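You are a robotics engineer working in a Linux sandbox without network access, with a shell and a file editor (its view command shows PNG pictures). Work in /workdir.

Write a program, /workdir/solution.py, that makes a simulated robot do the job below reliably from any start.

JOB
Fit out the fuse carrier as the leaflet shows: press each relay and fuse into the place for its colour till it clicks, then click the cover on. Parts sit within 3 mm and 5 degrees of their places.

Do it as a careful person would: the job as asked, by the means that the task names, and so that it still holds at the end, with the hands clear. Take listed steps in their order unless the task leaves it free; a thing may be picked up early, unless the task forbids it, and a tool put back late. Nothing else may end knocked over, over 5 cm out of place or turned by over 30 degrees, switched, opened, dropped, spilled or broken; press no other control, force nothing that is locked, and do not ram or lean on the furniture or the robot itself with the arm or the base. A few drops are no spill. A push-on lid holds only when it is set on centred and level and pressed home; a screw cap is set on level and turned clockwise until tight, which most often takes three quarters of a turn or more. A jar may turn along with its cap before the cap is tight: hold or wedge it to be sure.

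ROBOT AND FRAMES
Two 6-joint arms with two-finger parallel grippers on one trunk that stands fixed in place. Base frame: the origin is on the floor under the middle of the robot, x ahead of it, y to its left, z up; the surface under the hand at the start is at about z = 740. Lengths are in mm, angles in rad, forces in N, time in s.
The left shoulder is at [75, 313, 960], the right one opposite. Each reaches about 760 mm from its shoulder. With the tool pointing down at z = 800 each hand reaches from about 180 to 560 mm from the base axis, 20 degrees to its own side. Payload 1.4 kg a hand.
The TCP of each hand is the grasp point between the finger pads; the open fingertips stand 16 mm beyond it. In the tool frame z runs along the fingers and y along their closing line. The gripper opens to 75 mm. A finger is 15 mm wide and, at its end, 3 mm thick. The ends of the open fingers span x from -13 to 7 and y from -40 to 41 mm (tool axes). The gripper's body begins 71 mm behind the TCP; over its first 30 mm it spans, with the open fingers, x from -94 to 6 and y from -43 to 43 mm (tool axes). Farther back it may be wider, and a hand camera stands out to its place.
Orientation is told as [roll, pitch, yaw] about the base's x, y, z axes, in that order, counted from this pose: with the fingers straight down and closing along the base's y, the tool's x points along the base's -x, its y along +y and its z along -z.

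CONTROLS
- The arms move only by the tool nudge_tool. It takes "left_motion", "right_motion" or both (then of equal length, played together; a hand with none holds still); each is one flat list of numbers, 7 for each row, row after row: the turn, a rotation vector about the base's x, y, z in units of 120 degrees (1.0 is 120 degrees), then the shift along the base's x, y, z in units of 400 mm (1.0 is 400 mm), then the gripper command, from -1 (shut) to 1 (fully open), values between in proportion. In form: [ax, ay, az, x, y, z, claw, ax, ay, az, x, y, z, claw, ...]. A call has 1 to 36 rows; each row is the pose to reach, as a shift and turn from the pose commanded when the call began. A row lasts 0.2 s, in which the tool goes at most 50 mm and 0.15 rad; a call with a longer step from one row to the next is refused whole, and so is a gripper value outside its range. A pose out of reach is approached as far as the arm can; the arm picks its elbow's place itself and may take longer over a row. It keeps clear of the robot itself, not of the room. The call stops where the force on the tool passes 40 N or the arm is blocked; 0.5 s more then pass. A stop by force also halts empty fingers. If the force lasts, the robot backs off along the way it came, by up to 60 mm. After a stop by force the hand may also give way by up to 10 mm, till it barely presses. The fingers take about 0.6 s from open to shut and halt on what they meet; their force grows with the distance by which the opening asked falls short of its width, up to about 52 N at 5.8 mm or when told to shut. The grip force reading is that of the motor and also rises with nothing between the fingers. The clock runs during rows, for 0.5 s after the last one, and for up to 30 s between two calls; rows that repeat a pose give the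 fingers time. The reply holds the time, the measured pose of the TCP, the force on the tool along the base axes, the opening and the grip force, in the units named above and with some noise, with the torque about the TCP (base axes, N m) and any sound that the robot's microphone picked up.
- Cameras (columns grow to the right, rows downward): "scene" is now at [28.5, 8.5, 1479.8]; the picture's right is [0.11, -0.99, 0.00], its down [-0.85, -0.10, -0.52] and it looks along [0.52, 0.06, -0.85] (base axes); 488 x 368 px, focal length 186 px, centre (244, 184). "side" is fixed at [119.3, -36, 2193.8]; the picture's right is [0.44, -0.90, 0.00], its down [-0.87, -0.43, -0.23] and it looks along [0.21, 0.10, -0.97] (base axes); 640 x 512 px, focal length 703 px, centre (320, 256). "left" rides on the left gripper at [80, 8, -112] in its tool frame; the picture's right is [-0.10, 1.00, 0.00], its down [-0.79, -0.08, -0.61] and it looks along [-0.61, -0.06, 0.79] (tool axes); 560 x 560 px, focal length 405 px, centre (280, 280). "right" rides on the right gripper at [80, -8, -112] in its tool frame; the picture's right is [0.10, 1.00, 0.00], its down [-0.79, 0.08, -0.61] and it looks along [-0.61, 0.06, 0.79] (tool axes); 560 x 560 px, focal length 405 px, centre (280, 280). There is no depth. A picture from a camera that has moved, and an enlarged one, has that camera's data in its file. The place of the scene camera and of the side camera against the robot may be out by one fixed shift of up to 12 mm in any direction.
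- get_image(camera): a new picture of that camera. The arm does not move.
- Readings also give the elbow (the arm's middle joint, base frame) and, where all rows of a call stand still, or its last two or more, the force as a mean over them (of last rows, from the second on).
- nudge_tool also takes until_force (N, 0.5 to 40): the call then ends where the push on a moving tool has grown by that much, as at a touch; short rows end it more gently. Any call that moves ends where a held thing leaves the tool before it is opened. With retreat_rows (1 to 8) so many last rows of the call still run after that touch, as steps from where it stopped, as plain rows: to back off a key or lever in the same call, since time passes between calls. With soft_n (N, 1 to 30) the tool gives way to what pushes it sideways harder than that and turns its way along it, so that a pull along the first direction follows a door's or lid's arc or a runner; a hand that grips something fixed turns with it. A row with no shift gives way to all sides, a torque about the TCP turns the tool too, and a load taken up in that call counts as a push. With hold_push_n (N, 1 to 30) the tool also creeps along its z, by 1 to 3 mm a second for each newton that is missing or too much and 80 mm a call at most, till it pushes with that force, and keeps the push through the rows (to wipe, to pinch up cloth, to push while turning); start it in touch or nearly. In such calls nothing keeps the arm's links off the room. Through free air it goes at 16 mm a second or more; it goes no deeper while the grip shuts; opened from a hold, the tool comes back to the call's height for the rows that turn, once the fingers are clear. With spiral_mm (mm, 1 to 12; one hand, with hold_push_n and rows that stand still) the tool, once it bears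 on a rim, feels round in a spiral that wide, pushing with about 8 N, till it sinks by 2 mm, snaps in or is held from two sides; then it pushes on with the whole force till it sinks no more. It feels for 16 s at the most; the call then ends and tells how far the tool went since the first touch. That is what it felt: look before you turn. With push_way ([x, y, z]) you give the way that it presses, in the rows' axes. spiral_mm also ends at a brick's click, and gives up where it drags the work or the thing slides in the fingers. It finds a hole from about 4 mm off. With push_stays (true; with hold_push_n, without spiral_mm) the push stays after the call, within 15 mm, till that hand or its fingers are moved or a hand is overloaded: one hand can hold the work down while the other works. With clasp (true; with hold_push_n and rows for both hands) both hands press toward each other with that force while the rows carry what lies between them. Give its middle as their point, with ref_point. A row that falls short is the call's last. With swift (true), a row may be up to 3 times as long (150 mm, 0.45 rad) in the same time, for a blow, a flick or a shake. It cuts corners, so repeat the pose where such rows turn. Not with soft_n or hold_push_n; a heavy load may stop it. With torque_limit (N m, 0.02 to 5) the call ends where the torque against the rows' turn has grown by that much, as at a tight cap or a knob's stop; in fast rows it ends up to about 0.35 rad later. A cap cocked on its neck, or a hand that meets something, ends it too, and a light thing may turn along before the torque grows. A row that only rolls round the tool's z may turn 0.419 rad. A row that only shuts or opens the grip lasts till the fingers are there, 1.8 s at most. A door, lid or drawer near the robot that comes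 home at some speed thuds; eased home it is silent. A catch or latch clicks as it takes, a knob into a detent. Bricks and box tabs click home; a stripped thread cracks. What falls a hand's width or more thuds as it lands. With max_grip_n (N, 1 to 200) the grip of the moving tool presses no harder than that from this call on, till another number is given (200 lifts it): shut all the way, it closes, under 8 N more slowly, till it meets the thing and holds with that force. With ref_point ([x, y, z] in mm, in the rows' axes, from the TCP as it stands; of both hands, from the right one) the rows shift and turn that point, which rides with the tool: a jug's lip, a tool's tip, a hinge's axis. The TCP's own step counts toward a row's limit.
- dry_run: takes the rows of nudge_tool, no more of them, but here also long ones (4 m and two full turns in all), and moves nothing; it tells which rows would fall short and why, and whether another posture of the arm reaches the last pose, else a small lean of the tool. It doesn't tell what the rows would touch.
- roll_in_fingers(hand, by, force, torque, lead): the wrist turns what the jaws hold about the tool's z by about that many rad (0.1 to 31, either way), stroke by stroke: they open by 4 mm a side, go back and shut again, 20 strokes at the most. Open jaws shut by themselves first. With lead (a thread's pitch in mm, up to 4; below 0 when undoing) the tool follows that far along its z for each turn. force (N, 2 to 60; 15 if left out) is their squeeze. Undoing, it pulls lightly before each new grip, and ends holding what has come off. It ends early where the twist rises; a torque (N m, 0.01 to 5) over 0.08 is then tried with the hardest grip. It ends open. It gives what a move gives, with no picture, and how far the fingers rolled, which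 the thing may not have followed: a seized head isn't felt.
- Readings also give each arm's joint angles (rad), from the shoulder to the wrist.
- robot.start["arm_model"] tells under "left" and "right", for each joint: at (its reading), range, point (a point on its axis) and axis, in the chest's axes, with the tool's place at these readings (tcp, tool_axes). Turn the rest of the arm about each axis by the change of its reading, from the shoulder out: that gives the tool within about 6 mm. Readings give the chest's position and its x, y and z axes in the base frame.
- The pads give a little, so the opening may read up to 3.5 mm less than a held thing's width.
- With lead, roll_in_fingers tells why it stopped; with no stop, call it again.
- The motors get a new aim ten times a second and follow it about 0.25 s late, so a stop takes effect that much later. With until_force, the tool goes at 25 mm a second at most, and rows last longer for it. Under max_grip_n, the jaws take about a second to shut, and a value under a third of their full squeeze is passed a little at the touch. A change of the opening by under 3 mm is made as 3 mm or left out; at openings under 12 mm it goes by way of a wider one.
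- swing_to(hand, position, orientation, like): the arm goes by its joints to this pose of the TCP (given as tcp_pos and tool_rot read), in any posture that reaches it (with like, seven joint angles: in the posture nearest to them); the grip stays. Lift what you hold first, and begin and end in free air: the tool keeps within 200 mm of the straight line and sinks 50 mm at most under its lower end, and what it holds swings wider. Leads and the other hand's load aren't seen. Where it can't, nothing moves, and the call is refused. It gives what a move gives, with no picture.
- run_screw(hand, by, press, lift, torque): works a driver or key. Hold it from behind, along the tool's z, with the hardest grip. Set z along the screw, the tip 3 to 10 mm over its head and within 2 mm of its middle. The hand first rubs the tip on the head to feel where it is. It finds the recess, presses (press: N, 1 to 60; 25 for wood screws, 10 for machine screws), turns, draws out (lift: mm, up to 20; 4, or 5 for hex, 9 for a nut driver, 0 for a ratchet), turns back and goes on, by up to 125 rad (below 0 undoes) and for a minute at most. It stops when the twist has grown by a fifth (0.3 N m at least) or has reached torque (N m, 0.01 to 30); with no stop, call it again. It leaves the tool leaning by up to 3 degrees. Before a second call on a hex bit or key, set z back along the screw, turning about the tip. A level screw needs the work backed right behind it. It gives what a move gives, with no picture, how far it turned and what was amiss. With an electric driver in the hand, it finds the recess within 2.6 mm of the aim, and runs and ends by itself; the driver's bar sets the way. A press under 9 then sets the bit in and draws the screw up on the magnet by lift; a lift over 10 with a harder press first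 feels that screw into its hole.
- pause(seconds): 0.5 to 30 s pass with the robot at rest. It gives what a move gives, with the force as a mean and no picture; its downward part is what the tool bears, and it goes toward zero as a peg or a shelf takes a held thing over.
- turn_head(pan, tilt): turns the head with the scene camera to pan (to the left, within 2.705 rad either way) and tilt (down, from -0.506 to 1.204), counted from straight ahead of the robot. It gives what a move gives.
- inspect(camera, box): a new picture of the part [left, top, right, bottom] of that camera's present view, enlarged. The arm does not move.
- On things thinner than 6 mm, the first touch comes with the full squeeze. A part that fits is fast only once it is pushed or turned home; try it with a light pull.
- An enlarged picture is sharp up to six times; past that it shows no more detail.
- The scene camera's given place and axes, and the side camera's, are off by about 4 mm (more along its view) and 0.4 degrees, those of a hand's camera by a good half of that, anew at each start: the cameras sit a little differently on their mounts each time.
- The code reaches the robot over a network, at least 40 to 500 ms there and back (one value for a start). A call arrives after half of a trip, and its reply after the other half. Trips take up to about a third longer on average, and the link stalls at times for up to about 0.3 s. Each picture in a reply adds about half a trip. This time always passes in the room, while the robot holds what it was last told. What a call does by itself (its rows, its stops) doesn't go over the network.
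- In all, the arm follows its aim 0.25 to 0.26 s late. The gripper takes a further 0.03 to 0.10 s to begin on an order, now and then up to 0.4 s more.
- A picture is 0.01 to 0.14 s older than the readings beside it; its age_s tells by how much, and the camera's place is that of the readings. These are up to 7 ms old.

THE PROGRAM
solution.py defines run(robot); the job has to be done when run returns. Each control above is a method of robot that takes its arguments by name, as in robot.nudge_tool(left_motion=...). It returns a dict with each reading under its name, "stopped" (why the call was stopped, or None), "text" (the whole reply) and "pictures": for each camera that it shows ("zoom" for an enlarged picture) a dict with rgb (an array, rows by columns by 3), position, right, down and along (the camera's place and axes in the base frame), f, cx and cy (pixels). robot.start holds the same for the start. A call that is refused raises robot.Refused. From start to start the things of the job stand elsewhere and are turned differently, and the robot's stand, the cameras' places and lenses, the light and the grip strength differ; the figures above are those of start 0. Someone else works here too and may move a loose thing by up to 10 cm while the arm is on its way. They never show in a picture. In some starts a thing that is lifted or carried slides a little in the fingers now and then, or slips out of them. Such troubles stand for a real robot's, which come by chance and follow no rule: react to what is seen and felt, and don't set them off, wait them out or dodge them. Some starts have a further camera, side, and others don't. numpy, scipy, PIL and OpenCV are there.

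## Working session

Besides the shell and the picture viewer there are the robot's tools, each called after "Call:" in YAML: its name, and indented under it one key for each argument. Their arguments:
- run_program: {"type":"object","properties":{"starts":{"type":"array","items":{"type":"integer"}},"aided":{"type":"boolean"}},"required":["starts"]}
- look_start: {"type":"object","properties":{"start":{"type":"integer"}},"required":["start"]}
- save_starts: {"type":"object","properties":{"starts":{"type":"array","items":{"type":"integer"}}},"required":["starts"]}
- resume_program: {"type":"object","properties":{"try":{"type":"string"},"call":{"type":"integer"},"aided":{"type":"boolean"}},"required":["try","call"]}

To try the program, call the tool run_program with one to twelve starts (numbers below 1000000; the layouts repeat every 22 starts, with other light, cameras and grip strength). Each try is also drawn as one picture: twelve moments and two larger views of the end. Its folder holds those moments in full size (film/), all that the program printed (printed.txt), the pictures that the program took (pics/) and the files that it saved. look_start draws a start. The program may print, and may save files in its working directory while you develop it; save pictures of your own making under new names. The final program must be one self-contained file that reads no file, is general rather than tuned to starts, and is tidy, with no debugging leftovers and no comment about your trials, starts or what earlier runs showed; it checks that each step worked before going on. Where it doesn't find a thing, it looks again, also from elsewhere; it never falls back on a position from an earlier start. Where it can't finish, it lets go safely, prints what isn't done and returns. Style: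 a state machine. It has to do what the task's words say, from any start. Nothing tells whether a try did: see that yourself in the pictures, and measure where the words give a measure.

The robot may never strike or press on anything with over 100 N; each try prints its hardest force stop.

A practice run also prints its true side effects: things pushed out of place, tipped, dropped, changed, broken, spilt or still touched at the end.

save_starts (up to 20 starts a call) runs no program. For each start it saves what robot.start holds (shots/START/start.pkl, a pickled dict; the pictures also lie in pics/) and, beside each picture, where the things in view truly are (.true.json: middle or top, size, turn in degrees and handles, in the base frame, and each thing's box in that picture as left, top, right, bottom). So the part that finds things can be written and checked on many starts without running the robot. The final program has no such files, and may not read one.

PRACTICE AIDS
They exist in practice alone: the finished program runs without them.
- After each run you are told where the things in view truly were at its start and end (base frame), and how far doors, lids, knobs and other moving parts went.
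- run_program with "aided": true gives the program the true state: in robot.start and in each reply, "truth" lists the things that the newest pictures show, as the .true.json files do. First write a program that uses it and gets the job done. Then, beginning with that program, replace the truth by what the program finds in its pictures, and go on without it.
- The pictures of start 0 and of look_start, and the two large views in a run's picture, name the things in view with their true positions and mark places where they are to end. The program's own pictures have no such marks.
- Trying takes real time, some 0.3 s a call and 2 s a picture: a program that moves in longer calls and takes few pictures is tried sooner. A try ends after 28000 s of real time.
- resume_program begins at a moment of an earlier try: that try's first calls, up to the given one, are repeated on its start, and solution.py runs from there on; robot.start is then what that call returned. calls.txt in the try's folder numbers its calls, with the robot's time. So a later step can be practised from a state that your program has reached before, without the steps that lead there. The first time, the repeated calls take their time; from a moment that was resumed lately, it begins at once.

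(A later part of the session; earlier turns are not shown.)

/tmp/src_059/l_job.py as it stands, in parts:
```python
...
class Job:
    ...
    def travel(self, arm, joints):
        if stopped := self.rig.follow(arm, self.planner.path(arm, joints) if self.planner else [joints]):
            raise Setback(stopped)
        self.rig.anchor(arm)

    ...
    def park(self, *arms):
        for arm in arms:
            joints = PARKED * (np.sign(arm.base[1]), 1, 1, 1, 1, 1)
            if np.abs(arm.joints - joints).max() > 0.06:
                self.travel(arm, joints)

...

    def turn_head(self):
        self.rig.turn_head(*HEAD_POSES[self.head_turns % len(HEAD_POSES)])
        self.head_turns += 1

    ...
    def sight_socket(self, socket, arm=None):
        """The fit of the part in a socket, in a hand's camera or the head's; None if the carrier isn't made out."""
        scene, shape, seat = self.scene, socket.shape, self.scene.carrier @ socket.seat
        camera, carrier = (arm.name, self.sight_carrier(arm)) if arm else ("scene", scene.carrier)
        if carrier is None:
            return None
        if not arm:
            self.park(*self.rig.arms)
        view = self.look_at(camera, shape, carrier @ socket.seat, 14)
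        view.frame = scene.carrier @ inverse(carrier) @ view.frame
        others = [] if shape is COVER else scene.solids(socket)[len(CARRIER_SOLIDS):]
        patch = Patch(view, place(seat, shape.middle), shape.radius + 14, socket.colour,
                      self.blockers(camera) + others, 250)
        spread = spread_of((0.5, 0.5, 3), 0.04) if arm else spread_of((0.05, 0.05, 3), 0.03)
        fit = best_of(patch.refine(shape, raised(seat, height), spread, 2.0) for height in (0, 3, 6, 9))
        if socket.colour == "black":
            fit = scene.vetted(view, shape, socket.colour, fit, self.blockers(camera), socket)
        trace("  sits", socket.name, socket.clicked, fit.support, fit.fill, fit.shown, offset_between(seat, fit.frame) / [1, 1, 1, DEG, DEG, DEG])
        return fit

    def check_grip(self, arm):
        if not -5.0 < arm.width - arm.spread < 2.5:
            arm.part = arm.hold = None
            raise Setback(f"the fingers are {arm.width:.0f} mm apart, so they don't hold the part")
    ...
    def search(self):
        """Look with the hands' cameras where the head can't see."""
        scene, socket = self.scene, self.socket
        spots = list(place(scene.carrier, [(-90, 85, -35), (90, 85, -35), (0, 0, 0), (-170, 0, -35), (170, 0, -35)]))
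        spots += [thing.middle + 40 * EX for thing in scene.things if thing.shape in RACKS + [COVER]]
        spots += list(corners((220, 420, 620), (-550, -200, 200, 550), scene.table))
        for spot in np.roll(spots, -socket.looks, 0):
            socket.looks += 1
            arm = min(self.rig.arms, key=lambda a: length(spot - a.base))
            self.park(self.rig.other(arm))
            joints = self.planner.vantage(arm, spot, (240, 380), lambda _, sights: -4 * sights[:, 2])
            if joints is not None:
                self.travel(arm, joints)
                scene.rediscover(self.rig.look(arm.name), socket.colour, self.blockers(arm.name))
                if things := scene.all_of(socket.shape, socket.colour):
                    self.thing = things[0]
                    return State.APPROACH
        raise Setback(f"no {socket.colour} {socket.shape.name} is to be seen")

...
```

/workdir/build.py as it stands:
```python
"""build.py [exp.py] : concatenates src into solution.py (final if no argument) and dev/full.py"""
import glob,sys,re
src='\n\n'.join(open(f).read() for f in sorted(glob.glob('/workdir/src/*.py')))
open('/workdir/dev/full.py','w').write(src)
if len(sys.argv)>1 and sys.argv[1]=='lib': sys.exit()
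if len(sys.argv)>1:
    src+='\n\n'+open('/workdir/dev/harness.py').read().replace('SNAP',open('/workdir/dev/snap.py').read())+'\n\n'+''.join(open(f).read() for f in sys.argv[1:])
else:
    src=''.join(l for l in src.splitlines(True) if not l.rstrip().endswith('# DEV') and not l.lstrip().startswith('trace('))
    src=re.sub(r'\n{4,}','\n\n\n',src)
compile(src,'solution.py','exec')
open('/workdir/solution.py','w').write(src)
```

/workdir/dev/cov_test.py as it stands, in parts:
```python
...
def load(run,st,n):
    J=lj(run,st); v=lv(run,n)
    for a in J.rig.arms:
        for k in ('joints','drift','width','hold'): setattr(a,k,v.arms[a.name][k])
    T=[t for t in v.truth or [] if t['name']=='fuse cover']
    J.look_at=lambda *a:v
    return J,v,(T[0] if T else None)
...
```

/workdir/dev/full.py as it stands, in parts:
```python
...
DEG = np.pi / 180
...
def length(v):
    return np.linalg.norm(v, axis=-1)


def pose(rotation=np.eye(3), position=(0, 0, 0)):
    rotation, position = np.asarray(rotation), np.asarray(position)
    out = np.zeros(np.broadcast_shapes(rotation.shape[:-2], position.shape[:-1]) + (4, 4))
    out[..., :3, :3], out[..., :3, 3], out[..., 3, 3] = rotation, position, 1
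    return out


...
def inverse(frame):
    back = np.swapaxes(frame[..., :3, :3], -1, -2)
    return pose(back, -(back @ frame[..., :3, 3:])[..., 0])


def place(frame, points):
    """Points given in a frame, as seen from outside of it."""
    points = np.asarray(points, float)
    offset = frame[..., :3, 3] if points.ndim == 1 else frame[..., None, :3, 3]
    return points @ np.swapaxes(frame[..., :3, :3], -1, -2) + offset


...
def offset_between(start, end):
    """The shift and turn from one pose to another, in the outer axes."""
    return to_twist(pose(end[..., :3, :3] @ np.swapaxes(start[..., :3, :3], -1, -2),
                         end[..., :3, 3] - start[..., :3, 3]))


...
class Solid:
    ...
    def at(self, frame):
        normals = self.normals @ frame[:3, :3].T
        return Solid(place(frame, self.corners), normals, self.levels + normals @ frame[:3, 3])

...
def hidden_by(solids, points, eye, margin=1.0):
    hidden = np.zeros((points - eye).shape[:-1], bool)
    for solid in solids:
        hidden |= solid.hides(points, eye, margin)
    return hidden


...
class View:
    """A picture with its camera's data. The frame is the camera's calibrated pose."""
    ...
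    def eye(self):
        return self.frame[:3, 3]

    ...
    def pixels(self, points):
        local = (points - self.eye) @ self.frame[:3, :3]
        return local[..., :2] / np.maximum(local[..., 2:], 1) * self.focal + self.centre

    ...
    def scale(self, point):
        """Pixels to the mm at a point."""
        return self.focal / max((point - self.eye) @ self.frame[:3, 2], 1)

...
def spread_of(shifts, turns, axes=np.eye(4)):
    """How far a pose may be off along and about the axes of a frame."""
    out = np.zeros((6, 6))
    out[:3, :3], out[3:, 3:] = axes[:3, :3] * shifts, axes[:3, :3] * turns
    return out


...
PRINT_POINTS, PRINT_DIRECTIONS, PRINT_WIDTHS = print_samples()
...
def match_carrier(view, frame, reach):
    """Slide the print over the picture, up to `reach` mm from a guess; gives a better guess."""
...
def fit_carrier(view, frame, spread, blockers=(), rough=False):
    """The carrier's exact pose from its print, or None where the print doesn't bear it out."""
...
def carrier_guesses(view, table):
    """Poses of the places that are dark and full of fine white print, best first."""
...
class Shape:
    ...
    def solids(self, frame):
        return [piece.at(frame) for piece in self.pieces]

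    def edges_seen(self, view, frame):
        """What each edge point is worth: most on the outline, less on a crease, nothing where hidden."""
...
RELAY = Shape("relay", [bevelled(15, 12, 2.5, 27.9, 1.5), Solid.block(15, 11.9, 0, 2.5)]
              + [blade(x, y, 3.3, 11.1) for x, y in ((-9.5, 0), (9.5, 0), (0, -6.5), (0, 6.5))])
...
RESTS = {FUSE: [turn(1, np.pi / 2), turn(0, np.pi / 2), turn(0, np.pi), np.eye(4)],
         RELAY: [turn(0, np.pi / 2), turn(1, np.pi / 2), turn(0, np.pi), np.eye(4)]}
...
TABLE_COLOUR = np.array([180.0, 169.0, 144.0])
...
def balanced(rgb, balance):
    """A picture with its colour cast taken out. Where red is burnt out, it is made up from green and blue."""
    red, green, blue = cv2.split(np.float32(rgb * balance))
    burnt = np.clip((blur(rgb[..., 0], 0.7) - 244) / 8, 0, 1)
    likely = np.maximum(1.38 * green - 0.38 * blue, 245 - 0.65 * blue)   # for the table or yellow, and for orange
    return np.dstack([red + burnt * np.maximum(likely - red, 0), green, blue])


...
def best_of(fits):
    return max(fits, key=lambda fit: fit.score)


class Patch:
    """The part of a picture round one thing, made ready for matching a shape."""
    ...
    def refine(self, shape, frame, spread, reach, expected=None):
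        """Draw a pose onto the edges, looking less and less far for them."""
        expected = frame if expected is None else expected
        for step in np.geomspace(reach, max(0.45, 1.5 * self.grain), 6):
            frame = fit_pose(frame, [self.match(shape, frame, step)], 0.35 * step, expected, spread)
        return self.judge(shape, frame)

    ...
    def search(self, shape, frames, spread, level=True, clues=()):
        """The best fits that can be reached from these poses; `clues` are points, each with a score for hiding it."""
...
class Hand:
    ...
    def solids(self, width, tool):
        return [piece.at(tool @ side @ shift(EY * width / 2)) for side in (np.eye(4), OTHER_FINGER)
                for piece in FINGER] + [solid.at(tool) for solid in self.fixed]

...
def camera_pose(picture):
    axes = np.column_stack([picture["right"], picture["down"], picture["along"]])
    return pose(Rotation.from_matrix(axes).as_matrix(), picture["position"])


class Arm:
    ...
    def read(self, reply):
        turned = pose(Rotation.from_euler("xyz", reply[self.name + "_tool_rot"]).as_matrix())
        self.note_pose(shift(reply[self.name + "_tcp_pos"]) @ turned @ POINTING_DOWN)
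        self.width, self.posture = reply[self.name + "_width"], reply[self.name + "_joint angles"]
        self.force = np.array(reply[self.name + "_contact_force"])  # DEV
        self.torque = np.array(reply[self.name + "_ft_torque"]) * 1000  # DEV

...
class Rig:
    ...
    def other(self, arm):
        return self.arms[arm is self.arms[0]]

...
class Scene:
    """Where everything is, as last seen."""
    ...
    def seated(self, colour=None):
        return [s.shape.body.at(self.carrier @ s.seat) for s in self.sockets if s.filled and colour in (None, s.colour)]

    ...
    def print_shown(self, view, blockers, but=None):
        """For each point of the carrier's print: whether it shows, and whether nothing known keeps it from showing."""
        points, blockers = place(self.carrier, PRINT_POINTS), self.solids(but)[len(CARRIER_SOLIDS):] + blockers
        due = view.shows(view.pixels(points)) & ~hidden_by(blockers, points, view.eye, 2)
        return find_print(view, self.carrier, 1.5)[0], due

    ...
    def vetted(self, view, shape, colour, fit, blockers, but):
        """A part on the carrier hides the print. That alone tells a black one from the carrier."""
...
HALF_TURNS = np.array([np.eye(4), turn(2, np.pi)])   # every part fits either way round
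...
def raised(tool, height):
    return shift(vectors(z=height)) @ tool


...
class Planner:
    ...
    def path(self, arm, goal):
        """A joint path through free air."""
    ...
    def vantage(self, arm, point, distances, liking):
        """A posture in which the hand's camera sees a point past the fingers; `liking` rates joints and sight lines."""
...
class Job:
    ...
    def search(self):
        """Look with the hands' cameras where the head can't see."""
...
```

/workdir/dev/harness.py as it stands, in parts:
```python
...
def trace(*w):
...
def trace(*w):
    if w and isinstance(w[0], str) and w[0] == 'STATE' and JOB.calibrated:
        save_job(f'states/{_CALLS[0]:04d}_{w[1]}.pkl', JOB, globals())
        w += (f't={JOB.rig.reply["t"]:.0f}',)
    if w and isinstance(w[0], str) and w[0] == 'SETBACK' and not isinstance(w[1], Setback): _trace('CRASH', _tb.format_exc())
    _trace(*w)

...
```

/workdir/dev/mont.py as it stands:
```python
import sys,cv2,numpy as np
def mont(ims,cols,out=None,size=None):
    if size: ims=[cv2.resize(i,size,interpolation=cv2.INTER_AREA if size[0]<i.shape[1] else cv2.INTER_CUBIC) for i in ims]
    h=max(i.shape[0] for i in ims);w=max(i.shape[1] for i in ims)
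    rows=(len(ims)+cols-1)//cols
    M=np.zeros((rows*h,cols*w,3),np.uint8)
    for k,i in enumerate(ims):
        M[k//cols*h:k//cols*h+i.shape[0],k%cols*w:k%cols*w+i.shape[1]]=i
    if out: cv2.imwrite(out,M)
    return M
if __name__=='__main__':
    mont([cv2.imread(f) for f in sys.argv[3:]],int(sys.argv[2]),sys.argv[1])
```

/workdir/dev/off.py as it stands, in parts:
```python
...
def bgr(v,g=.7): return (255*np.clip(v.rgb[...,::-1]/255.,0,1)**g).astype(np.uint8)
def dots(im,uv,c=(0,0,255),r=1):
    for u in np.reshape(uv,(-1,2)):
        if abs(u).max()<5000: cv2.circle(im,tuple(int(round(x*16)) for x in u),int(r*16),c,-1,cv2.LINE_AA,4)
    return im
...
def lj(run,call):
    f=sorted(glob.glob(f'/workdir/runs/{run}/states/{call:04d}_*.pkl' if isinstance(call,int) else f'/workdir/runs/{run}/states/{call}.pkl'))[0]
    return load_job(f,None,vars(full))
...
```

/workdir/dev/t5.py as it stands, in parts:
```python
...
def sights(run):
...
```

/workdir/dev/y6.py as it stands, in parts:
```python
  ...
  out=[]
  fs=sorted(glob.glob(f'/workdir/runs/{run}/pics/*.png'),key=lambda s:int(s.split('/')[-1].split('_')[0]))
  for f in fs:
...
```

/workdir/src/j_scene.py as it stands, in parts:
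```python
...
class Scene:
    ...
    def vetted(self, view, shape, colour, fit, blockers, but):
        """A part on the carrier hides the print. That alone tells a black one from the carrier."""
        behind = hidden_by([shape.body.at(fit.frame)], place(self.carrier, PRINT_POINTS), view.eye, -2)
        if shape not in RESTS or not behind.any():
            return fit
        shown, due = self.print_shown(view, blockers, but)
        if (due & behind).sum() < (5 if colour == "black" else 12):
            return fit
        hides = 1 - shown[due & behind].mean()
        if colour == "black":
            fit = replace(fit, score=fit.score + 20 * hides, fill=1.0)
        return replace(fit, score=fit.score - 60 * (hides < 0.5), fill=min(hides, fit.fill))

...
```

```bash
cd /workdir && python build.py lib >/dev/null; ls runs/060_start164/states | tail -12; grep -n "def look" -A32 src/h_robot.py; grep -n "def view_of\|def picture" -A16 src/h_robot.py
```

```text
1157_APPROACH.pkl
1163_GRASP.pkl
1168_DECIDE.pkl
1168_PUT_DOWN.pkl
1174_APPROACH.pkl
1179_GRASP.pkl
1184_DECIDE.pkl
1184_SET_IN.pkl
1193_PRESS.pkl
1196_CHECK.pkl
1199_CHOOSE.pkl
1199_FINISH.pkl
170:    def look(self, camera, points=None):
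171-        """A new picture, enlarged as far as still shows the given points, and exposed for the table."""
172-        box = None
173-        if points is not None:
174-            lens = self.lens(camera)
175-            pixels = np.clip(lens.pixels(points), 0, lens.size)
176-            size = lens.size * np.clip((np.ptp(pixels, axis=0) / lens.size).max(), 1 / 6, 1)
177-            corner = np.round(np.clip((pixels.min(0) + pixels.max(0) - size) / 2, 0, lens.size - np.ceil(size)))
178-            box = np.r_[corner, corner + size]
179-        view = self.picture(camera, box)
180-        small = cv2.resize(view.rgb, None, fx=0.2, fy=0.2, interpolation=cv2.INTER_AREA)
181-        table = small[likeness(small, "table") > 0.5, 1]
182-        if len(table) > 0.04 * small.size:
183-            view.rgb *= np.clip(TABLE_COLOUR[1] / np.percentile(table, 60), 0.7, 1.4)
184-        trace("view", view, self)
185-        return view
186-
187-    def panorama(self, points, zoom=5):
188-        """One sharp head picture of all these points, put together from enlarged ones."""
189-        wide = self.look("scene")
190-        pixels = np.clip(wide.pixels(points), 0, wide.size - 1)
191-        tile = wide.size // zoom
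192-        low = np.minimum(np.floor(pixels.min(0)), wide.size - tile)
193-        span = np.maximum(np.ceil(pixels.max(0)) - low, tile)
194-        size = tuple((span * zoom).astype(int))
195-        whole = View("scene", None, wide.focal * zoom, (wide.centre - low + 0.5) * zoom - 0.5, wide.frame)
196-
197-        def enlarged(view, image):
198-            factor = whole.focal / view.focal
199-            warp = np.column_stack([np.eye(2) * factor, whole.centre - view.centre * factor])
200-            return cv2.warpAffine(image, warp, size)
201-
202-        whole.rgb = enlarged(wide, wide.rgb)
156:    def picture(self, camera, box=None):
157-        """A new picture of a camera's view, or of a box in it, with its colour cast taken out."""
158-        if box is None:
159-            picture = self.call("get_image", camera=camera)["pictures"][camera]
160-        else:
161-            picture = self.call("inspect", camera=camera, box=[round(v) for v in box])["pictures"]["zoom"]
162-        view = View(camera, balanced(picture["rgb"], self.balance[camera]), picture["f"],
163-                    np.array([picture["cx"], picture["cy"]]) - 0.5, camera_pose(picture) @ self.head_error)
164-        for arm in self.arms:
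165-            if arm.name == camera:
166-                arm.note_pose(camera_pose(picture) @ inverse(arm.drawn_mount))
167-                view.frame = arm.tool @ arm.mount
168-        return view
169-
170-    def look(self, camera, points=None):
171-        """A new picture, enlarged as far as still shows the given points, and exposed for the table."""
172-        box = None
```

```bash
cd /workdir/dev && ls ../runs/060_start164/states | grep REVIEW; cat > /tmp/r1.py <<'E'
import sys; sys.path.insert(0,'/workdir/dev')
from off import *
import json
from PIL import Image
def lp(run,name,bal=None):
    d=json.load(open(f'/workdir/runs/{run}/pics/{name}.json')); rgb=np.array(Image.open(f'/workdir/runs/{run}/pics/{name}.png').convert('RGB'))
    d={k:(np.array(v) if isinstance(v,list) else v) for k,v in d.items()}
    if bal is None: bal=TABLE_COLOUR/np.median(rgb[70:130].reshape(-1,3),0)
    return View('scene',balanced(rgb,bal),d['f'],np.array([d['cx'],d['cy']])-.5,camera_pose(d))
if __name__=='__main__':
  f=glob.glob('/workdir/runs/060_start164/states/*REVIEW*')[0].split('/')[-1][:-4]
  job=lj('060_start164',f); sc=job.scene
  ims=[]
  for n in (931,933,934):
    v=lp('059_start164',f'{n}_zoom')
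    seen=fit_carrier(v,match_carrier(v,sc.carrier,30),spread_of(20,0.01),sc.seated())
    v.frame=sc.carrier@inverse(seen)@v.frame
    for k in (0,2):
        s=sc.sockets[k]; seat=sc.carrier@s.seat
        patch=Patch(v,place(seat,RELAY.middle),RELAY.radius+14,'black',sc.solids(s)[2:],250)
        fit=best_of(patch.refine(RELAY,raised(seat,h),spread_of((.05,.05,3),.03),2.0) for h in (0,3,6,9))
        behind=hidden_by([RELAY.body.at(fit.frame)],place(sc.carrier,PRINT_POINTS),v.eye,-2)
        shown,due=sc.print_shown(v,[],s)
        print(n,s.name,fit.support,fit.fill,(behind&due).sum(),shown[behind&due].astype(int),sc.vetted(v,RELAY,'black',fit,[],s).fill)
        c=place(seat,RELAY.middle); size=400; kk=size/2/(35*v.scale(c)); o=v.pixels(c)*kk-size/2
        im=cv2.warpAffine(bgr(v),np.column_stack([np.eye(2)*kk,-o]),(size,size),flags=cv2.INTER_CUBIC)
        P=v.pixels(place(sc.carrier,PRINT_POINTS))*kk-o
        dots(im,P[behind&due&shown],(0,0,255),2); dots(im,P[behind&due&~shown],(0,255,0),2); dots(im,P[~behind&shown],(255,0,0),1)
        ims.append(im)
  mont(ims[:4],4,'/tmp/a.png')
E
python /tmp/r1.py
```

```text
1127_REVIEW.pkl
931 K1 0.7383945098214884 0.9067846215046494 19 [1 1 1 1 1 1 1 1 1 0 0 0 0 0 0 0 0 0 1] 0.4736842105263158
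931 K3 0.7551946626514888 0.9095937140212471 14 [1 1 1 1 1 1 1 1 1 1 1 0 0 0] 0.2142857142857143
933 K1 0.7158983926534184 0.9081555164038144 19 [1 1 1 1 1 1 1 1 1 0 0 0 0 0 0 0 0 0 1] 0.4736842105263158
933 K3 0.7717211505390073 0.9117408029764352 14 [1 1 1 1 1 1 1 1 1 1 1 0 0 0] 0.2142857142857143
934 K1 0.7234641182993177 0.9077760698474393 19 [1 1 0 0 1 1 1 1 1 0 0 0 0 0 0 0 0 0 1] 0.5789473684210527
934 K3 0.772385235870599 0.9118076861257387 14 [0 1 1 1 1 1 1 1 1 1 1 0 0 0] 0.2857142857142857
```

View /tmp/a.png

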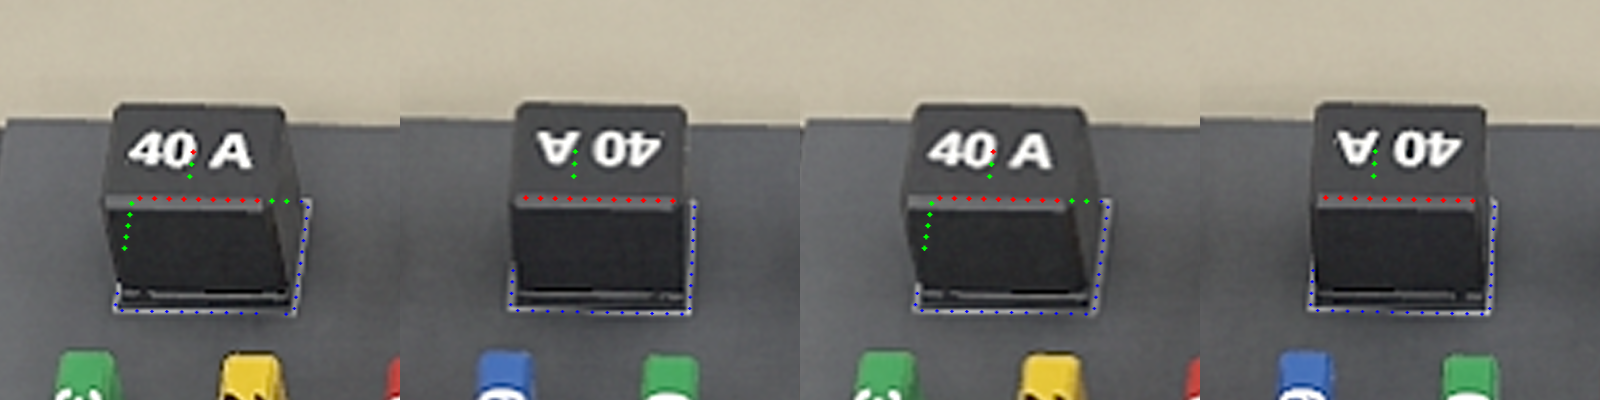

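```bash
cd /workdir && cat src/e_shapes.py | sed -n 1,72p; grep -n "def vantage" -A24 src/k_planner.py; df -h /workdir | tail -1; ls runs | wc -l; for d in runs/*/; do if ls $d/states/*REVIEW* >/dev/null 2>&1 && [ -d $d/views ]; then echo -n "$(basename $d) "; fi; done
```

```text
# ------------------------------------------------------ shapes and their edges
# A part's frame lies in the middle of its underside and is upright when the part is seated.

def bevelled(half_x, half_y, low, high, bevel):
    half = np.array([half_x, half_y, (high - low) / 2])
    return Solid.around(np.vstack([CUBE * (half - bevel * (1 - axis)) for axis in np.eye(3)]) + EZ * (low + high) / 2)


def blade(x, y, half_width, reach):
    outline = [corners((-0.5, 0.5), (-half_width, half_width), (0, 1.7 - reach)),
               corners((-0.3, 0.3), (1.3 - half_width, half_width - 1.3), -reach)]
    return Solid.around(np.vstack(outline) + (x, y, 0))


class Shape:
    """A rigid thing made of convex pieces, with points along their edges. The first piece is its body."""

    def __init__(self, name, pieces, spacing=2.0, clear=()):
        self.name, self.pieces, self.body = name, pieces + list(clear), pieces[0]
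        self.opaque, self.spacing = pieces, spacing
        self.corners = np.vstack([piece.corners for piece in self.pieces])
        self.low, self.high = self.body.corners.min(0), self.body.corners.max(0)
        self.middle = (self.low + self.high) / 2
        self.radius = length(self.corners - self.middle).max()
        rows = []
        for index, piece in enumerate(self.pieces):
            hull = ConvexHull(piece.corners)
            for face, neighbours in enumerate(hull.neighbors):
                for corner, other in enumerate(neighbours):
                    sides = hull.equations[[face, other], :3]
                    start, end = piece.corners[np.delete(hull.simplices[face], corner)]
                    count = int(length(end - start) / spacing) if length(end - start) > 3 else 0
                    if face < other and sides[0] @ sides[1] < 0.95:
                        rows += [np.r_[start + (end - start) * (i + 0.5) / count, unit(end - start), sides.ravel(),
                                       index] for i in range(count)]
        rows = np.array(rows)
        self.points, self.directions = rows[:, :3], rows[:, 3:6]
        self.sides, self.owners = rows[:, 6:12].reshape(-1, 2, 3), rows[:, 12]

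    def solids(self, frame):
        return [piece.at(frame) for piece in self.pieces]

    def edges_seen(self, view, frame):
        """What each edge point is worth: most on the outline, less on a crease, nothing where hidden."""
        eye = place(inverse(frame), view.eye)
        sight = unit(eye - self.points)
        facing = (np.einsum("nk,nsk->ns", sight, self.sides) > 0).sum(1)
        worth = np.array([0, 1, 0.3])[facing] * np.sqrt(1.0001 - (sight * self.directions).sum(1) ** 2)
        for index, piece in enumerate(self.opaque[:2]):
            others = np.flatnonzero((worth > 0) & (self.owners != index))
            worth[others[piece.hides(self.points[others], eye, -0.05)]] = 0
        return worth

    def resting(self, frame, level):
        """The same pose, raised or lowered till the thing bears on a level."""
        return shift(vectors(z=level - place(frame, self.corners)[..., 2].min(-1))) @ frame


FUSE = Shape("fuse", [bevelled(4.5, 14.5, 0, 22, 1.2)] + [blade(0, y, 4.05, 12) for y in (-8.5, 8.5)])
RELAY = Shape("relay", [bevelled(15, 12, 2.5, 27.9, 1.5), Solid.block(15, 11.9, 0, 2.5)]
              + [blade(x, y, 3.3, 11.1) for x, y in ((-9.5, 0), (9.5, 0), (0, -6.5), (0, 6.5))])
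COVER = Shape("cover", [bevelled(30, 7, 44.5, 66.7, 1.8)], 4.0, clear=[Solid.block(128.5, 61.7, 0, 44)])
HANDLE = Shape("handle", [COVER.body])
RACKS = [Shape("fuse rack", [Solid.block(75, 56, 0, 20)], 6.0), Shape("relay rack", [Solid.block(110, 24, 0, 20)], 6.0)]
PAGE = shift(2 * EZ) @ turn(0, 60 * DEG)   # the leaflet's face, from the middle of its lower edge
LEAFLET = Shape("leaflet", [Solid.around(corners((-210, 210), (0, 300), (-1, 0))).at(PAGE)], 12.0)
LEAFLET_STAND = Solid.around(np.vstack([LEAFLET.corners, corners((-210, 210), (0, 195), 0)]))
PLAN = Shape("plan", [Solid.block(68.5, 30.8, -0.1, 0)], 4.0)   # the leaflet's picture from above
PLAN_ON_LEAFLET, PLAN_SCALE = PAGE @ shift((125.3, 63.6, 0)), 0.443
# The ways in which each thing can lie on a level, the most usual first.
RESTS = {FUSE: [turn(1, np.pi / 2), turn(0, np.pi / 2), turn(0, np.pi), np.eye(4)],
         RELAY: [turn(0, np.pi / 2), turn(1, np.pi / 2), turn(0, np.pi), np.eye(4)]}
150:    def vantage(self, arm, point, distances, liking):
151-        """A posture in which the hand's camera sees a point past the fingers; `liking` rates joints and sight lines."""
152-        count = 1500
153-        yaw, pitch, roll = self.random.uniform((-2.0, -0.8, -0.7), (2.0, 0.6, 0.7), (count, 3)).T
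154-        turned = turn(2, heading(point - arm.base) + yaw) @ turn(1, pitch) @ turn(0, roll) @ POINTING_DOWN
155-        sights = place(turned, unit(np.array([-0.33, 0, 0.95])))
156-        eyes = point - sights * self.random.uniform(*distances, (count, 1))
157-        joints = arm.joints_for(shift(eyes - place(turned, arm.mount[:3, 3])) @ turned)
158-        obstacles = self.scene.obstacles() + self.rig.other(arm).solids()
159-        index, _ = cheapest(0.3 * arm.awkwardness(joints) - liking(joints, sights),
160-                            lambda some: crowding(self.room(arm, joints[some], arm.width, obstacles) - 24))
161-        return None if index is None else joints[index]
162-
163-    def lookout(self, arm, tool, thing):
164-        """The posture in which a hand stops to look at a thing: short of it, and high enough to see past the others."""
165-        tools = raised(short_of(tool, thing.shape), np.array([0, 25, 50, 80]))
166-        joints = arm.joints_for(tools)
167-        costs = screening(arm, tools, thing.solids()[0].corners, self.scene.solids(thing)) + (0, 0.2, 0.25, 0.3)
168-        return joints[np.argmin(costs + (joint_room(joints) < -0.02))]
169-
170-    def seatings(self, arm, grips, socket):
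171-        """For each grip, the cost of pressing the part home with it, and the seat's pose that goes with that."""
172-        seats = socket.seat @ HALF_TURNS
173-        costs = np.full((2, len(grips.tools)), np.inf)
174-        obstacles = self.scene.obstacles(socket) if socket.shape is not COVER else NEAR_TRUNK + [
/dev/vda        252G   25G   57G  31% /
179
028_start11 028_start12 028_start13 028_start4 028_start7 029_start15 029_start16 029_start17 029_start18 029_start19 029_start20 030_start2 030_start21 030_start25 030_start27 030_start28 030_start36 031_start31 032_start27 032_start33 032_start5 032_start8 033_start24 033_start26 035_start22 035_start29 035_start30 035_start32 035_start34 035_start35 037_start104 043_start110 043_start208 043_start235 043_start242 043_start248 043_start287 045_start10 045_start120 045_start32 053_start10 053_start12 053_start18 053_start21 057_start120 060_start162 060_start164 
```

```bash
cd /workdir && python - <<'E'
import re
p='src/j_scene.py'; s=open(p).read()
old=s[s.index('        behind = hidden_by([shape.body.at(fit.frame)]'):s.index('        if colour == "black":\n            fit = replace(fit, score=fit.score + 20')]
new='''        points = place(self.carrier, PRINT_POINTS)
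        behind = hidden_by([shape.body.at(fit.frame)], points, view.eye, -2)
        if shape not in RESTS or not behind.any():
            return fit
        shown, due = self.print_shown(view, blockers, but)
        behind &= due
        if behind.sum() < (5 if colour == "black" else 12):
            return fit
        edges = view.pixels(place(fit.frame, shape.points[shape.edges_seen(view, fit.frame) > 0]))
        on_edge = cdist(view.pixels(points[behind]), edges).min(1) < 2 * view.scale(fit.frame[:3, 3])
        hides = 1 - np.average(shown[behind], weights=np.where(on_edge, 0.1, 1))   # a lit edge looks like a stroke
'''
s=s.replace(old,new); open(p,'w').write(s)
E
python build.py lib >/dev/null
cat > /tmp/r2.py <<'E'
import sys; sys.path.insert(0,'/workdir/dev'); sys.path.insert(0,'/tmp')
from off import *
import json,os,re
from PIL import Image
def lp(f):
    d=json.load(open(f[:-3]+'json')); rgb=np.array(Image.open(f).convert('RGB'))
    d={k:(np.array(v) if isinstance(v,list) else v) for k,v in d.items()}
    r=rgb.reshape(-1,3).astype(float); w=(r[:,0]-r[:,2])/(r.max(1)+1); t=r[(w>.1)&(w<.3)&(r.max(1)>100)]
    return View('scene',balanced(rgb,TABLE_COLOUR/np.median(t,0)),d['f'],np.array([d['cx'],d['cy']])-.5,camera_pose(d))
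job=lj('060_start164','1127_REVIEW'); sc=job.scene; sc.things=[]
def test(v,filled):
    for s in sc.sockets[:-1]: s.filled=filled
    seen=fit_carrier(v,match_carrier(v,sc.carrier,30),spread_of(20,0.01),sc.seated())
    if seen is None: return 'nofit'
    v.frame=sc.carrier@inverse(seen)@v.frame; out=''
    for k in (0,2):
        s=sc.sockets[k]; seat=sc.carrier@s.seat
        patch=Patch(v,place(seat,RELAY.middle),RELAY.radius+14,'black',sc.solids(s)[2:],250)
        fit=best_of(patch.refine(RELAY,raised(seat,h),spread_of((.05,.05,3),.03),2.0) for h in (0,3,6,9))
        behind=hidden_by([RELAY.body.at(fit.frame)],place(sc.carrier,PRINT_POINTS),v.eye,-2)
        shown,due=sc.print_shown(v,[],s)
        out+=f' {s.name} s{fit.support:.2f} old {1-shown[behind&due].mean():.2f} new {sc.vetted(v,RELAY,"black",fit,[],s).fill:.2f}'
    return out
for run in sorted(glob.glob('/workdir/runs/04[789]_*')+glob.glob('/workdir/runs/059_*')):
    if not os.path.isdir(run): continue
    fs=sorted(glob.glob(run+'/pics/*.png'),key=lambda f:(int(os.path.basename(f).split('_')[0]),f))
    def kind(f):
        b=os.path.basename(f)
        if 'zoom' not in b: return b.split('_')[1][:2].replace('sc','s').replace('si','d')[0]
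        d=json.load(open(f[:-3]+'json')); return 'h' if d['position'][2]>1400 else 'z'
    s=''.join(map(kind,fs))
    m0=re.search('r(h)h',s); m1=list(re.finditer('[^hs]h{12}s|[^hs]h{4}s',s))
    if not m0 or not m1: print(run,'none'); continue
    v0=lp(fs[m0.start(1)]); ok=None
    for g in carrier_guesses(v0,740):
        for h in HALF_TURNS:
            ok=fit_carrier(v0,match_carrier(v0,g@h,40),spread_of(20,.02),rough=True)
            if ok is not None: break
        if ok is not None: break
    if ok is None: print(run,'no carrier'); continue
    sc.carrier=ok
    print(run[-12:],'EMPTY',test(v0,False),' FULL',test(lp(fs[m1[-1].start()+2]),True),flush=True)
E
cd dev && timeout 550 python /tmp/r2.py
```

```text
047_start122 EMPTY  K1 s0.54 old 0.00 new 0.00 K3 s0.53 old 0.00 new 0.00  FULL  K1 s0.59 old 0.86 new 0.84 K3 s0.69 old 0.88 new 0.84
047_start123 EMPTY  K1 s0.52 old 0.00 new 0.00 K3 s0.56 old 0.08 new 0.08  FULL  K1 s0.79 old 1.00 new 1.00 K3 s0.81 old 0.79 new 0.75
047_start124 EMPTY  K1 s0.44 old 0.00 new 0.00 K3 s0.43 old 0.00 new 0.00  FULL  K1 s0.72 old 0.93 new 0.88 K3 s0.74 old 0.88 new 0.84
047_start125 EMPTY  K1 s0.37 old 0.00 new 0.00 K3 s0.48 old 0.00 new 0.00  FULL  K1 s0.72 old 0.85 new 0.79 K3 s0.74 old 1.00 new 1.00
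047_start126 EMPTY  K1 s0.35 old 0.06 new 0.02 K3 s0.44 old 0.15 new 0.28  FULL  K1 s0.77 old 1.00 new 1.00 K3 s0.81 old 0.92 new 0.75
047_start127 EMPTY  K1 s0.50 old 0.00 new 0.00 K3 s0.53 old 0.00 new 0.00  FULL  K1 s0.71 old 0.82 new 0.76 K3 s0.78 old 0.86 new 0.84
047_start128 EMPTY  K1 s0.42 old 0.14 new 0.05 K3 s0.41 old 0.14 new 0.16  FULL  K1 s0.66 old 1.00 new 1.00 K3 s0.70 old 0.93 new 0.92
047_start129 EMPTY  K1 s0.43 old 0.05 new 0.07 K3 s0.53 old 0.00 new 0.00  FULL  K1 s0.72 old 0.84 new 0.79 K3 s0.77 old 0.81 new 0.77
047_start130 EMPTY  K1 s0.44 old 0.14 new 0.05 K3 s0.46 old 0.00 new 0.00  FULL  K1 s0.77 old 1.00 new 1.00 K3 s0.75 old 0.79 new 0.40
047_start131 EMPTY  K1 s0.37 old 0.00 new 0.00 K3 s0.43 old 0.08 new 0.03  FULL  K1 s0.69 old 0.89 new 0.84 K3 s0.80 old 0.85 new 0.50
047_start132 EMPTY  K1 s0.49 old 0.00 new 0.00 K3 s0.55 old 0.00 new 0.00  FULL  K1 s0.76 old 1.00 new 1.00 K3 s0.73 old 0.77 new 0.77
048_start133 EMPTY  K1 s0.45 old 0.00 new 0.00 K3 s0.54 old 0.00 new 0.00  FULL  K1 s0.76 old 0.85 new 0.81 K3 s0.77 old 0.94 new 0.92
048_start134 EMPTY  K1 s0.42 old 0.00 new 0.00 K3 s0.49 old 0.00 new 0.00  FULL  K1 s0.72 old 0.90 new 0.87 K3 s0.73 old 0.89 new 0.85
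048_start135 EMPTY  K1 s0.48 old 0.00 new 0.00 K3 s0.54 old 0.00 new 0.00  FULL  K1 s0.71 old 1.00 new 1.00 K3 s0.70 old 0.85 new 0.83
048_start136 EMPTY  K1 s0.47 old 0.00 new 0.00 K3 s0.55 old 0.00 new 0.00  FULL  K1 s0.67 old 1.00 new 1.00 K3 s0.77 old 0.77 new 0.75
048_start137 EMPTY  K1 s0.50 old 0.12 new 0.15 K3 s0.53 old 0.00 new 0.00  FULL  K1 s0.70 old 0.93 new 0.92 K3 s0.83 old 0.93 new 0.92
048_start138 EMPTY  K1 s0.39 old 0.06 new 0.02 K3 s0.45 old 0.00 new 0.00  FULL  K1 s0.68 old 1.00 new 1.00 K3 s0.76 old 0.77 new 0.25
048_start139 EMPTY  K1 s0.43 old 0.07 new 0.24 K3 s0.32 old 0.05 new 0.02  FULL  K1 s0.72 old 0.86 new 0.84 K3 s0.71 old 1.00 new 1.00
048_start140 EMPTY  K1 s0.42 old 0.12 new 0.05 K3 s0.38 old 0.08 new 0.03  FULL  K1 s0.74 old 1.00 new 1.00 K3 s0.77 old 0.85 new 0.50
048_start141 EMPTY  K1 s0.45 old 0.06 new 0.08 K3 s0.54 old 0.08 new 0.01  FULL  K1 s0.69 old 1.00 new 1.00 K3 s0.73 old 0.77 new 0.75
048_start142 EMPTY  K1 s0.31 old 0.11 new 0.03 K3 s0.39 old 0.14 new 0.05  FULL  K1 s0.70 old 0.95 new 0.86 K3 s0.62 old 1.00 new 1.00
048_start143 EMPTY  K1 s0.42 old 0.00 new 0.00 K3 s0.40 old 0.00 new 0.00  FULL  K1 s0.71 old 0.93 new 0.92 K3 s0.70 old 0.79 new 0.75
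049_start144 EMPTY  K1 s0.59 old 0.21 new 0.17 K3 s0.55 old 0.07 new 0.08  FULL  K1 s0.76 old 0.93 new 0.92 K3 s0.79 old 0.88 new 0.84
049_start145 EMPTY  K1 s0.53 old 0.00 new 0.00 K3 s0.58 old 0.00 new 0.00  FULL  K1 s0.75 old 1.00 new 1.00 K3 s0.83 old 0.85 new 0.83
049_start146 EMPTY  K1 s0.47 old 0.00 new 0.00 K3 s0.44 old 0.00 new 0.00  FULL  K1 s0.74 old 0.85 new 0.81 K3 s0.75 old 0.88 new 0.85
049_start147 EMPTY  K1 s0.35 old 0.00 new 0.00 K3 s0.50 old 0.07 new 0.08  FULL  K1 s0.70 old 0.84 new 0.79 K3 s0.76 old 1.00 new 1.00
049_start148 EMPTY  K1 s0.34 old 0.00 new 0.00 K3 s0.46 old 0.00 new 0.00  FULL  K1 s0.72 old 0.95 new 0.78 K3 s0.48 old 0.85 new 0.50
049_start149 EMPTY  K1 s0.55 old 0.00 new 0.00 K3 s0.58 old 0.00 new 0.00  FULL  K1 s0.76 old 0.86 new 0.84 K3 s0.82 old 0.86 new 0.84
049_start150 EMPTY  K1 s0.49 old 0.07 new 0.08 K3 s0.56 old 0.00 new 0.00  FULL  K1 s0.66 old 1.00 new 1.00 K3 s0.65 old 0.86 new 0.84
/workdir/runs/049_start151 none
049_start152 EMPTY  K1 s0.43 old 0.00 new 0.00 K3 s0.44 old 0.00 new 0.00  FULL  K1 s0.74 old 1.00 new 1.00 K3 s0.78 old 0.79 new 0.40
049_start153 EMPTY  K1 s0.39 old 0.06 new 0.02 K3 s0.45 old 0.15 new 0.05  FULL  K1 s0.74 old 0.84 new 0.78 K3 s0.79 old 1.00 new 1.00
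049_start154 EMPTY  K1 s0.43 old 0.00 new 0.00 K3 s0.52 old 0.00 new 0.00  FULL  K1 s0.71 old 1.00 new 1.00 K3 s0.73 old 0.85 new 0.83
059_start155 EMPTY  K1 s0.41 old 0.00 new 0.00 K3 s0.36 old 0.06 new 0.10  FULL  K1 s0.74 old 0.85 new 0.83 K3 s0.74 old 0.94 new 0.88
059_start156 EMPTY  K1 s0.40 old 0.00 new 0.00 K3 s0.46 old 0.00 new 0.00  FULL  K1 s0.60 old 0.85 new 0.81 K3 s0.68 old 1.00 new 1.00
059_start157 EMPTY  K1 s0.46 old 0.00 new 0.00 K3 s0.51 old 0.00 new 0.00  FULL  K1 s0.73 old 1.00 new 1.00 K3 s0.73 old 0.77 new 0.77
059_start158 EMPTY  K1 s0.48 old 0.06 new 0.08 K3 s0.54 old 0.08 new 0.08  FULL  K1 s0.70 old 1.00 new 1.00 K3 s0.74 old 0.85 new 0.83
059_start159 EMPTY  K1 s0.49 old 0.06 new 0.08 K3 s0.53 old 0.08 new 0.08  FULL  K1 s0.73 old 1.00 new 1.00 K3 s0.75 old 0.85 new 0.83
059_start160 EMPTY  K1 s0.39 old 0.06 new 0.02 K3 s0.41 old 0.08 new 0.03  FULL  K1 s0.77 old 1.00 new 1.00 K3 s0.77 old 0.85 new 0.50
059_start161 EMPTY  K1 s0.51 old 0.14 new 0.05 K3 s0.53 old 0.05 new 0.08  FULL  K1 s0.82 old 0.86 new 0.84 K3 s0.75 old 1.00 new 1.00
059_start162 EMPTY  K1 s0.39 old 0.00 new 0.00 K3 s0.40 old 0.00 new 0.00  FULL  K1 s0.74 old 1.00 new 1.00 K3 s0.78 old 0.77 new 0.39
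059_start163 EMPTY  K1 s0.52 old 0.06 new 0.08 K3 s0.57 old 0.08 new 0.08  FULL  K1 s0.70 old 0.82 new 0.76 K3 s0.79 old 0.79 new 0.75
059_start164 EMPTY  K1 s0.32 old 0.16 new 0.16 K3 s0.42 old 0.07 new 0.02  FULL  K1 s0.77 old 0.53 new 0.75 K3 s0.76 old 0.29 new 0.76
059_start165 EMPTY  K1 s0.41 old 0.07 new 0.08 K3 s0.38 old 0.00 new 0.00  FULL  K1 s0.73 old 0.93 new 0.92 K3 s0.75 old 0.88 new 0.85
```

```bash
cd /workdir && cp /tmp/src_059/j_scene.py src/j_scene.py && python - <<'E'
p='src/l_job.py'; s=open(p).read()
s=s.replace('''    def turn_head(self):
        self.rig.turn_head(''','''    def look_over(self, spot, distances, steepness):
        """Bring the nearer hand's camera to where it looks down on a spot; gives its arm, or None."""
        arm = min(self.rig.arms, key=lambda a: length(spot - a.base))
        self.park(self.rig.other(arm))
        joints = self.planner.vantage(arm, spot, distances, lambda _, sights: -4 * abs(sights[:, 2] + steepness))
        if joints is None:
            return None
        self.travel(arm, joints)
        return arm

    def turn_head(self):
        self.rig.turn_head(''')
s=s.replace('''        trace("  sits", socket.name, socket.clicked, fit.support, fit.fill, fit.shown, offset_between(seat, fit.frame) / [1, 1, 1, DEG, DEG, DEG])
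        return fit
''','''        trace("  sits", socket.name, socket.clicked, fit.support, fit.fill, fit.shown, offset_between(seat, fit.frame) / [1, 1, 1, DEG, DEG, DEG])
        if socket.colour == "black" and fit.fill < 0.6 and not arm:   # from afar, its lit edges may pass for print
            if arm := self.look_over(seat[:3, 3], (180, 260), 0.75):
                return self.sight_socket(socket, arm) or fit
        return fit
''')
s=s.replace('''            arm = min(self.rig.arms, key=lambda a: length(spot - a.base))
            self.park(self.rig.other(arm))
            joints = self.planner.vantage(arm, spot, (240, 380), lambda _, sights: -4 * sights[:, 2])
            if joints is not None:
                self.travel(arm, joints)
                scene.rediscover''','''            if arm := self.look_over(spot, (240, 380), 1.0):
                scene.rediscover''')
open(p,'w').write(s)
E
diff /tmp/src_059/l_job.py src/l_job.py; cat dev/mid.py; cat dev/only.py; sed -n 1,200p dev/harness.py | head -120
```

```text
126a127,136
>     def look_over(self, spot, distances, steepness):
>         """Bring the nearer hand's camera to where it looks down on a spot; gives its arm, or None."""
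>         arm = min(self.rig.arms, key=lambda a: length(spot - a.base))
>         self.park(self.rig.other(arm))
>         joints = self.planner.vantage(arm, spot, distances, lambda _, sights: -4 * abs(sights[:, 2] + steepness))
>         if joints is None:
>             return None
>         self.travel(arm, joints)
>         return arm
> 
202a213,215
>         if socket.colour == "black" and fit.fill < 0.6 and not arm:   # from afar, its lit edges may pass for print
>             if arm := self.look_over(seat[:3, 3], (180, 260), 0.75):
>                 return self.sight_socket(socket, arm) or fit
390,394c403
<             arm = min(self.rig.arms, key=lambda a: length(spot - a.base))
<             self.park(self.rig.other(arm))
<             joints = self.planner.vantage(arm, spot, (240, 380), lambda _, sights: -4 * sights[:, 2])
<             if joints is not None:
<                 self.travel(arm, joints)
---
>             if arm := self.look_over(spot, (240, 380), 1.0):
MOST_EFFORT = 110
_read = Job.read_leaflet
def _only(self):
    s = _read(self)
    self.scene.sockets = [k for k in self.scene.sockets if k.name in ONLY]
    return s
Job.read_leaflet = _only
import pickle as _pk, time as _time, os as _os
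np.set_printoptions(precision=2, suppress=True, linewidth=250)
_LOG = open('log.txt', 'w'); _N = [0]; _T0 = _time.time(); _CALLS = [0]; _TRUTH = [None]
_os.makedirs('views', exist_ok=True)
def trace(*w):
    if w and isinstance(w[0], str) and w[0] == 'view':
        v, rig = w[1:]; _N[0] += 1; v.n = _N[0]
        d = dict(v.__dict__); d['rgb'] = cv2.imencode('.png', np.clip(v.rgb[..., ::-1]*.8, 0, 255).round().astype(np.uint8), [cv2.IMWRITE_PNG_COMPRESSION, 1])[1]
        if v.free is not None: d['free'] = cv2.imencode('.png', v.free)[1]
        d['arms'] = {a.name: dict(joints=a.joints, drift=a.drift, tool=a.tool, width=a.width, hold=a.hold, mount=a.mount) for a in rig.arms}
        d['gain'] = 1.25; d['truth'] = _TRUTH[0]; d['call'] = _CALLS[0]
        _pk.dump(d, open(f'views/{_N[0]:04d}.pkl', 'wb')); return
    s = ' '.join(f'{x:.2f}' if isinstance(x, (float, np.floating)) else ' '.join(str(x).split()) if isinstance(x, np.ndarray) else str(x) for x in w)
    print(f'c{_CALLS[0]} v{_N[0]} {_time.time()-_T0:.0f}s {s}', file=_LOG, flush=True)
_call = Rig.call
def _logged(self, control, **k):
    _CALLS[0] += 1
    r = _call(self, control, **k)
    _TRUTH[0] = r.get('truth', _TRUTH[0])
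    x = [l for l in r['text'].split('\n') if not l.startswith(('left_', 'right_', 't:', 'chest', 'head', 'right joints', 'left joints', 'stopped in', 'stops so far'))]
    if x and control not in ('inspect', 'get_image'): trace('  TEXT', ' | '.join(x)[:300])
    return r
Rig.call = _logged

import traceback as _tb, gzip as _gz, types as _ty
_os.makedirs('states', exist_ok=True)
_MOVES = open('moves.pkl', 'wb')
_send = Rig.send
def _sent(self, arm, aims, **k):
    q0, a0, parts = arm.joints, arm.aim, None
    r = _send(self, arm, aims, **k)
    _pk.dump(dict(call=_CALLS[0], arm=arm.name, q0=q0, aim0=a0, aims=np.array(aims), q1=arm.joints, stopped=r, parts=parts, force=arm.force, torque=arm.torque, width=arm.width, opening=arm.opening, t=self.reply['t'], goal=getattr(arm, 'goal', None)), _MOVES); _MOVES.flush()
    arm.goal = None
    return r
Rig.send = _sent
_follow = Rig.follow
def _followed(self, arm, path, *a, **k):
    arm.goal = np.atleast_2d(path)[-1]
    return _follow(self, arm, path, *a, **k)
Rig.follow = _followed
SNAP
_trace = trace
def trace(*w):
    if w and isinstance(w[0], str) and w[0] == 'STATE' and JOB.calibrated:
        save_job(f'states/{_CALLS[0]:04d}_{w[1]}.pkl', JOB, globals())
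        w += (f't={JOB.rig.reply["t"]:.0f}',)
    if w and isinstance(w[0], str) and w[0] == 'SETBACK' and not isinstance(w[1], Setback): _trace('CRASH', _tb.format_exc())
    _trace(*w)

def resumed(robot, path):
    job = load_job(path, robot, globals()); globals()['JOB'] = job
    name = _os.path.basename(path)[:-4]
    _CALLS[0] = int(name[:4]); job.state = State[name[5:]]
    _TRUTH[0] = robot.start.get('truth')
    return job

def finish_job(job):
    try: job.run()
    except Exception:
        trace('CRASH', _tb.format_exc()); raise

def run(robot):
    job = Job(robot); globals()['JOB'] = job
    finish_job(job)
```

```bash
cd /workdir && cat > dev/blind.py <<'E'
ONLY = ['K1', 'K2', 'K3', 'F2', 'F5', 'cover']
_vet = Scene.vetted
def _blind(self, view, shape, colour, fit, blockers, but):
    f = _vet(self, view, shape, colour, fit, blockers, but)
    return replace(f, fill=0.2) if view.camera == 'scene' and isinstance(but, Socket) else f
Scene.vetted = _blind
E
python build.py dev/only.py dev/blind.py
```

```text
(no output)
```

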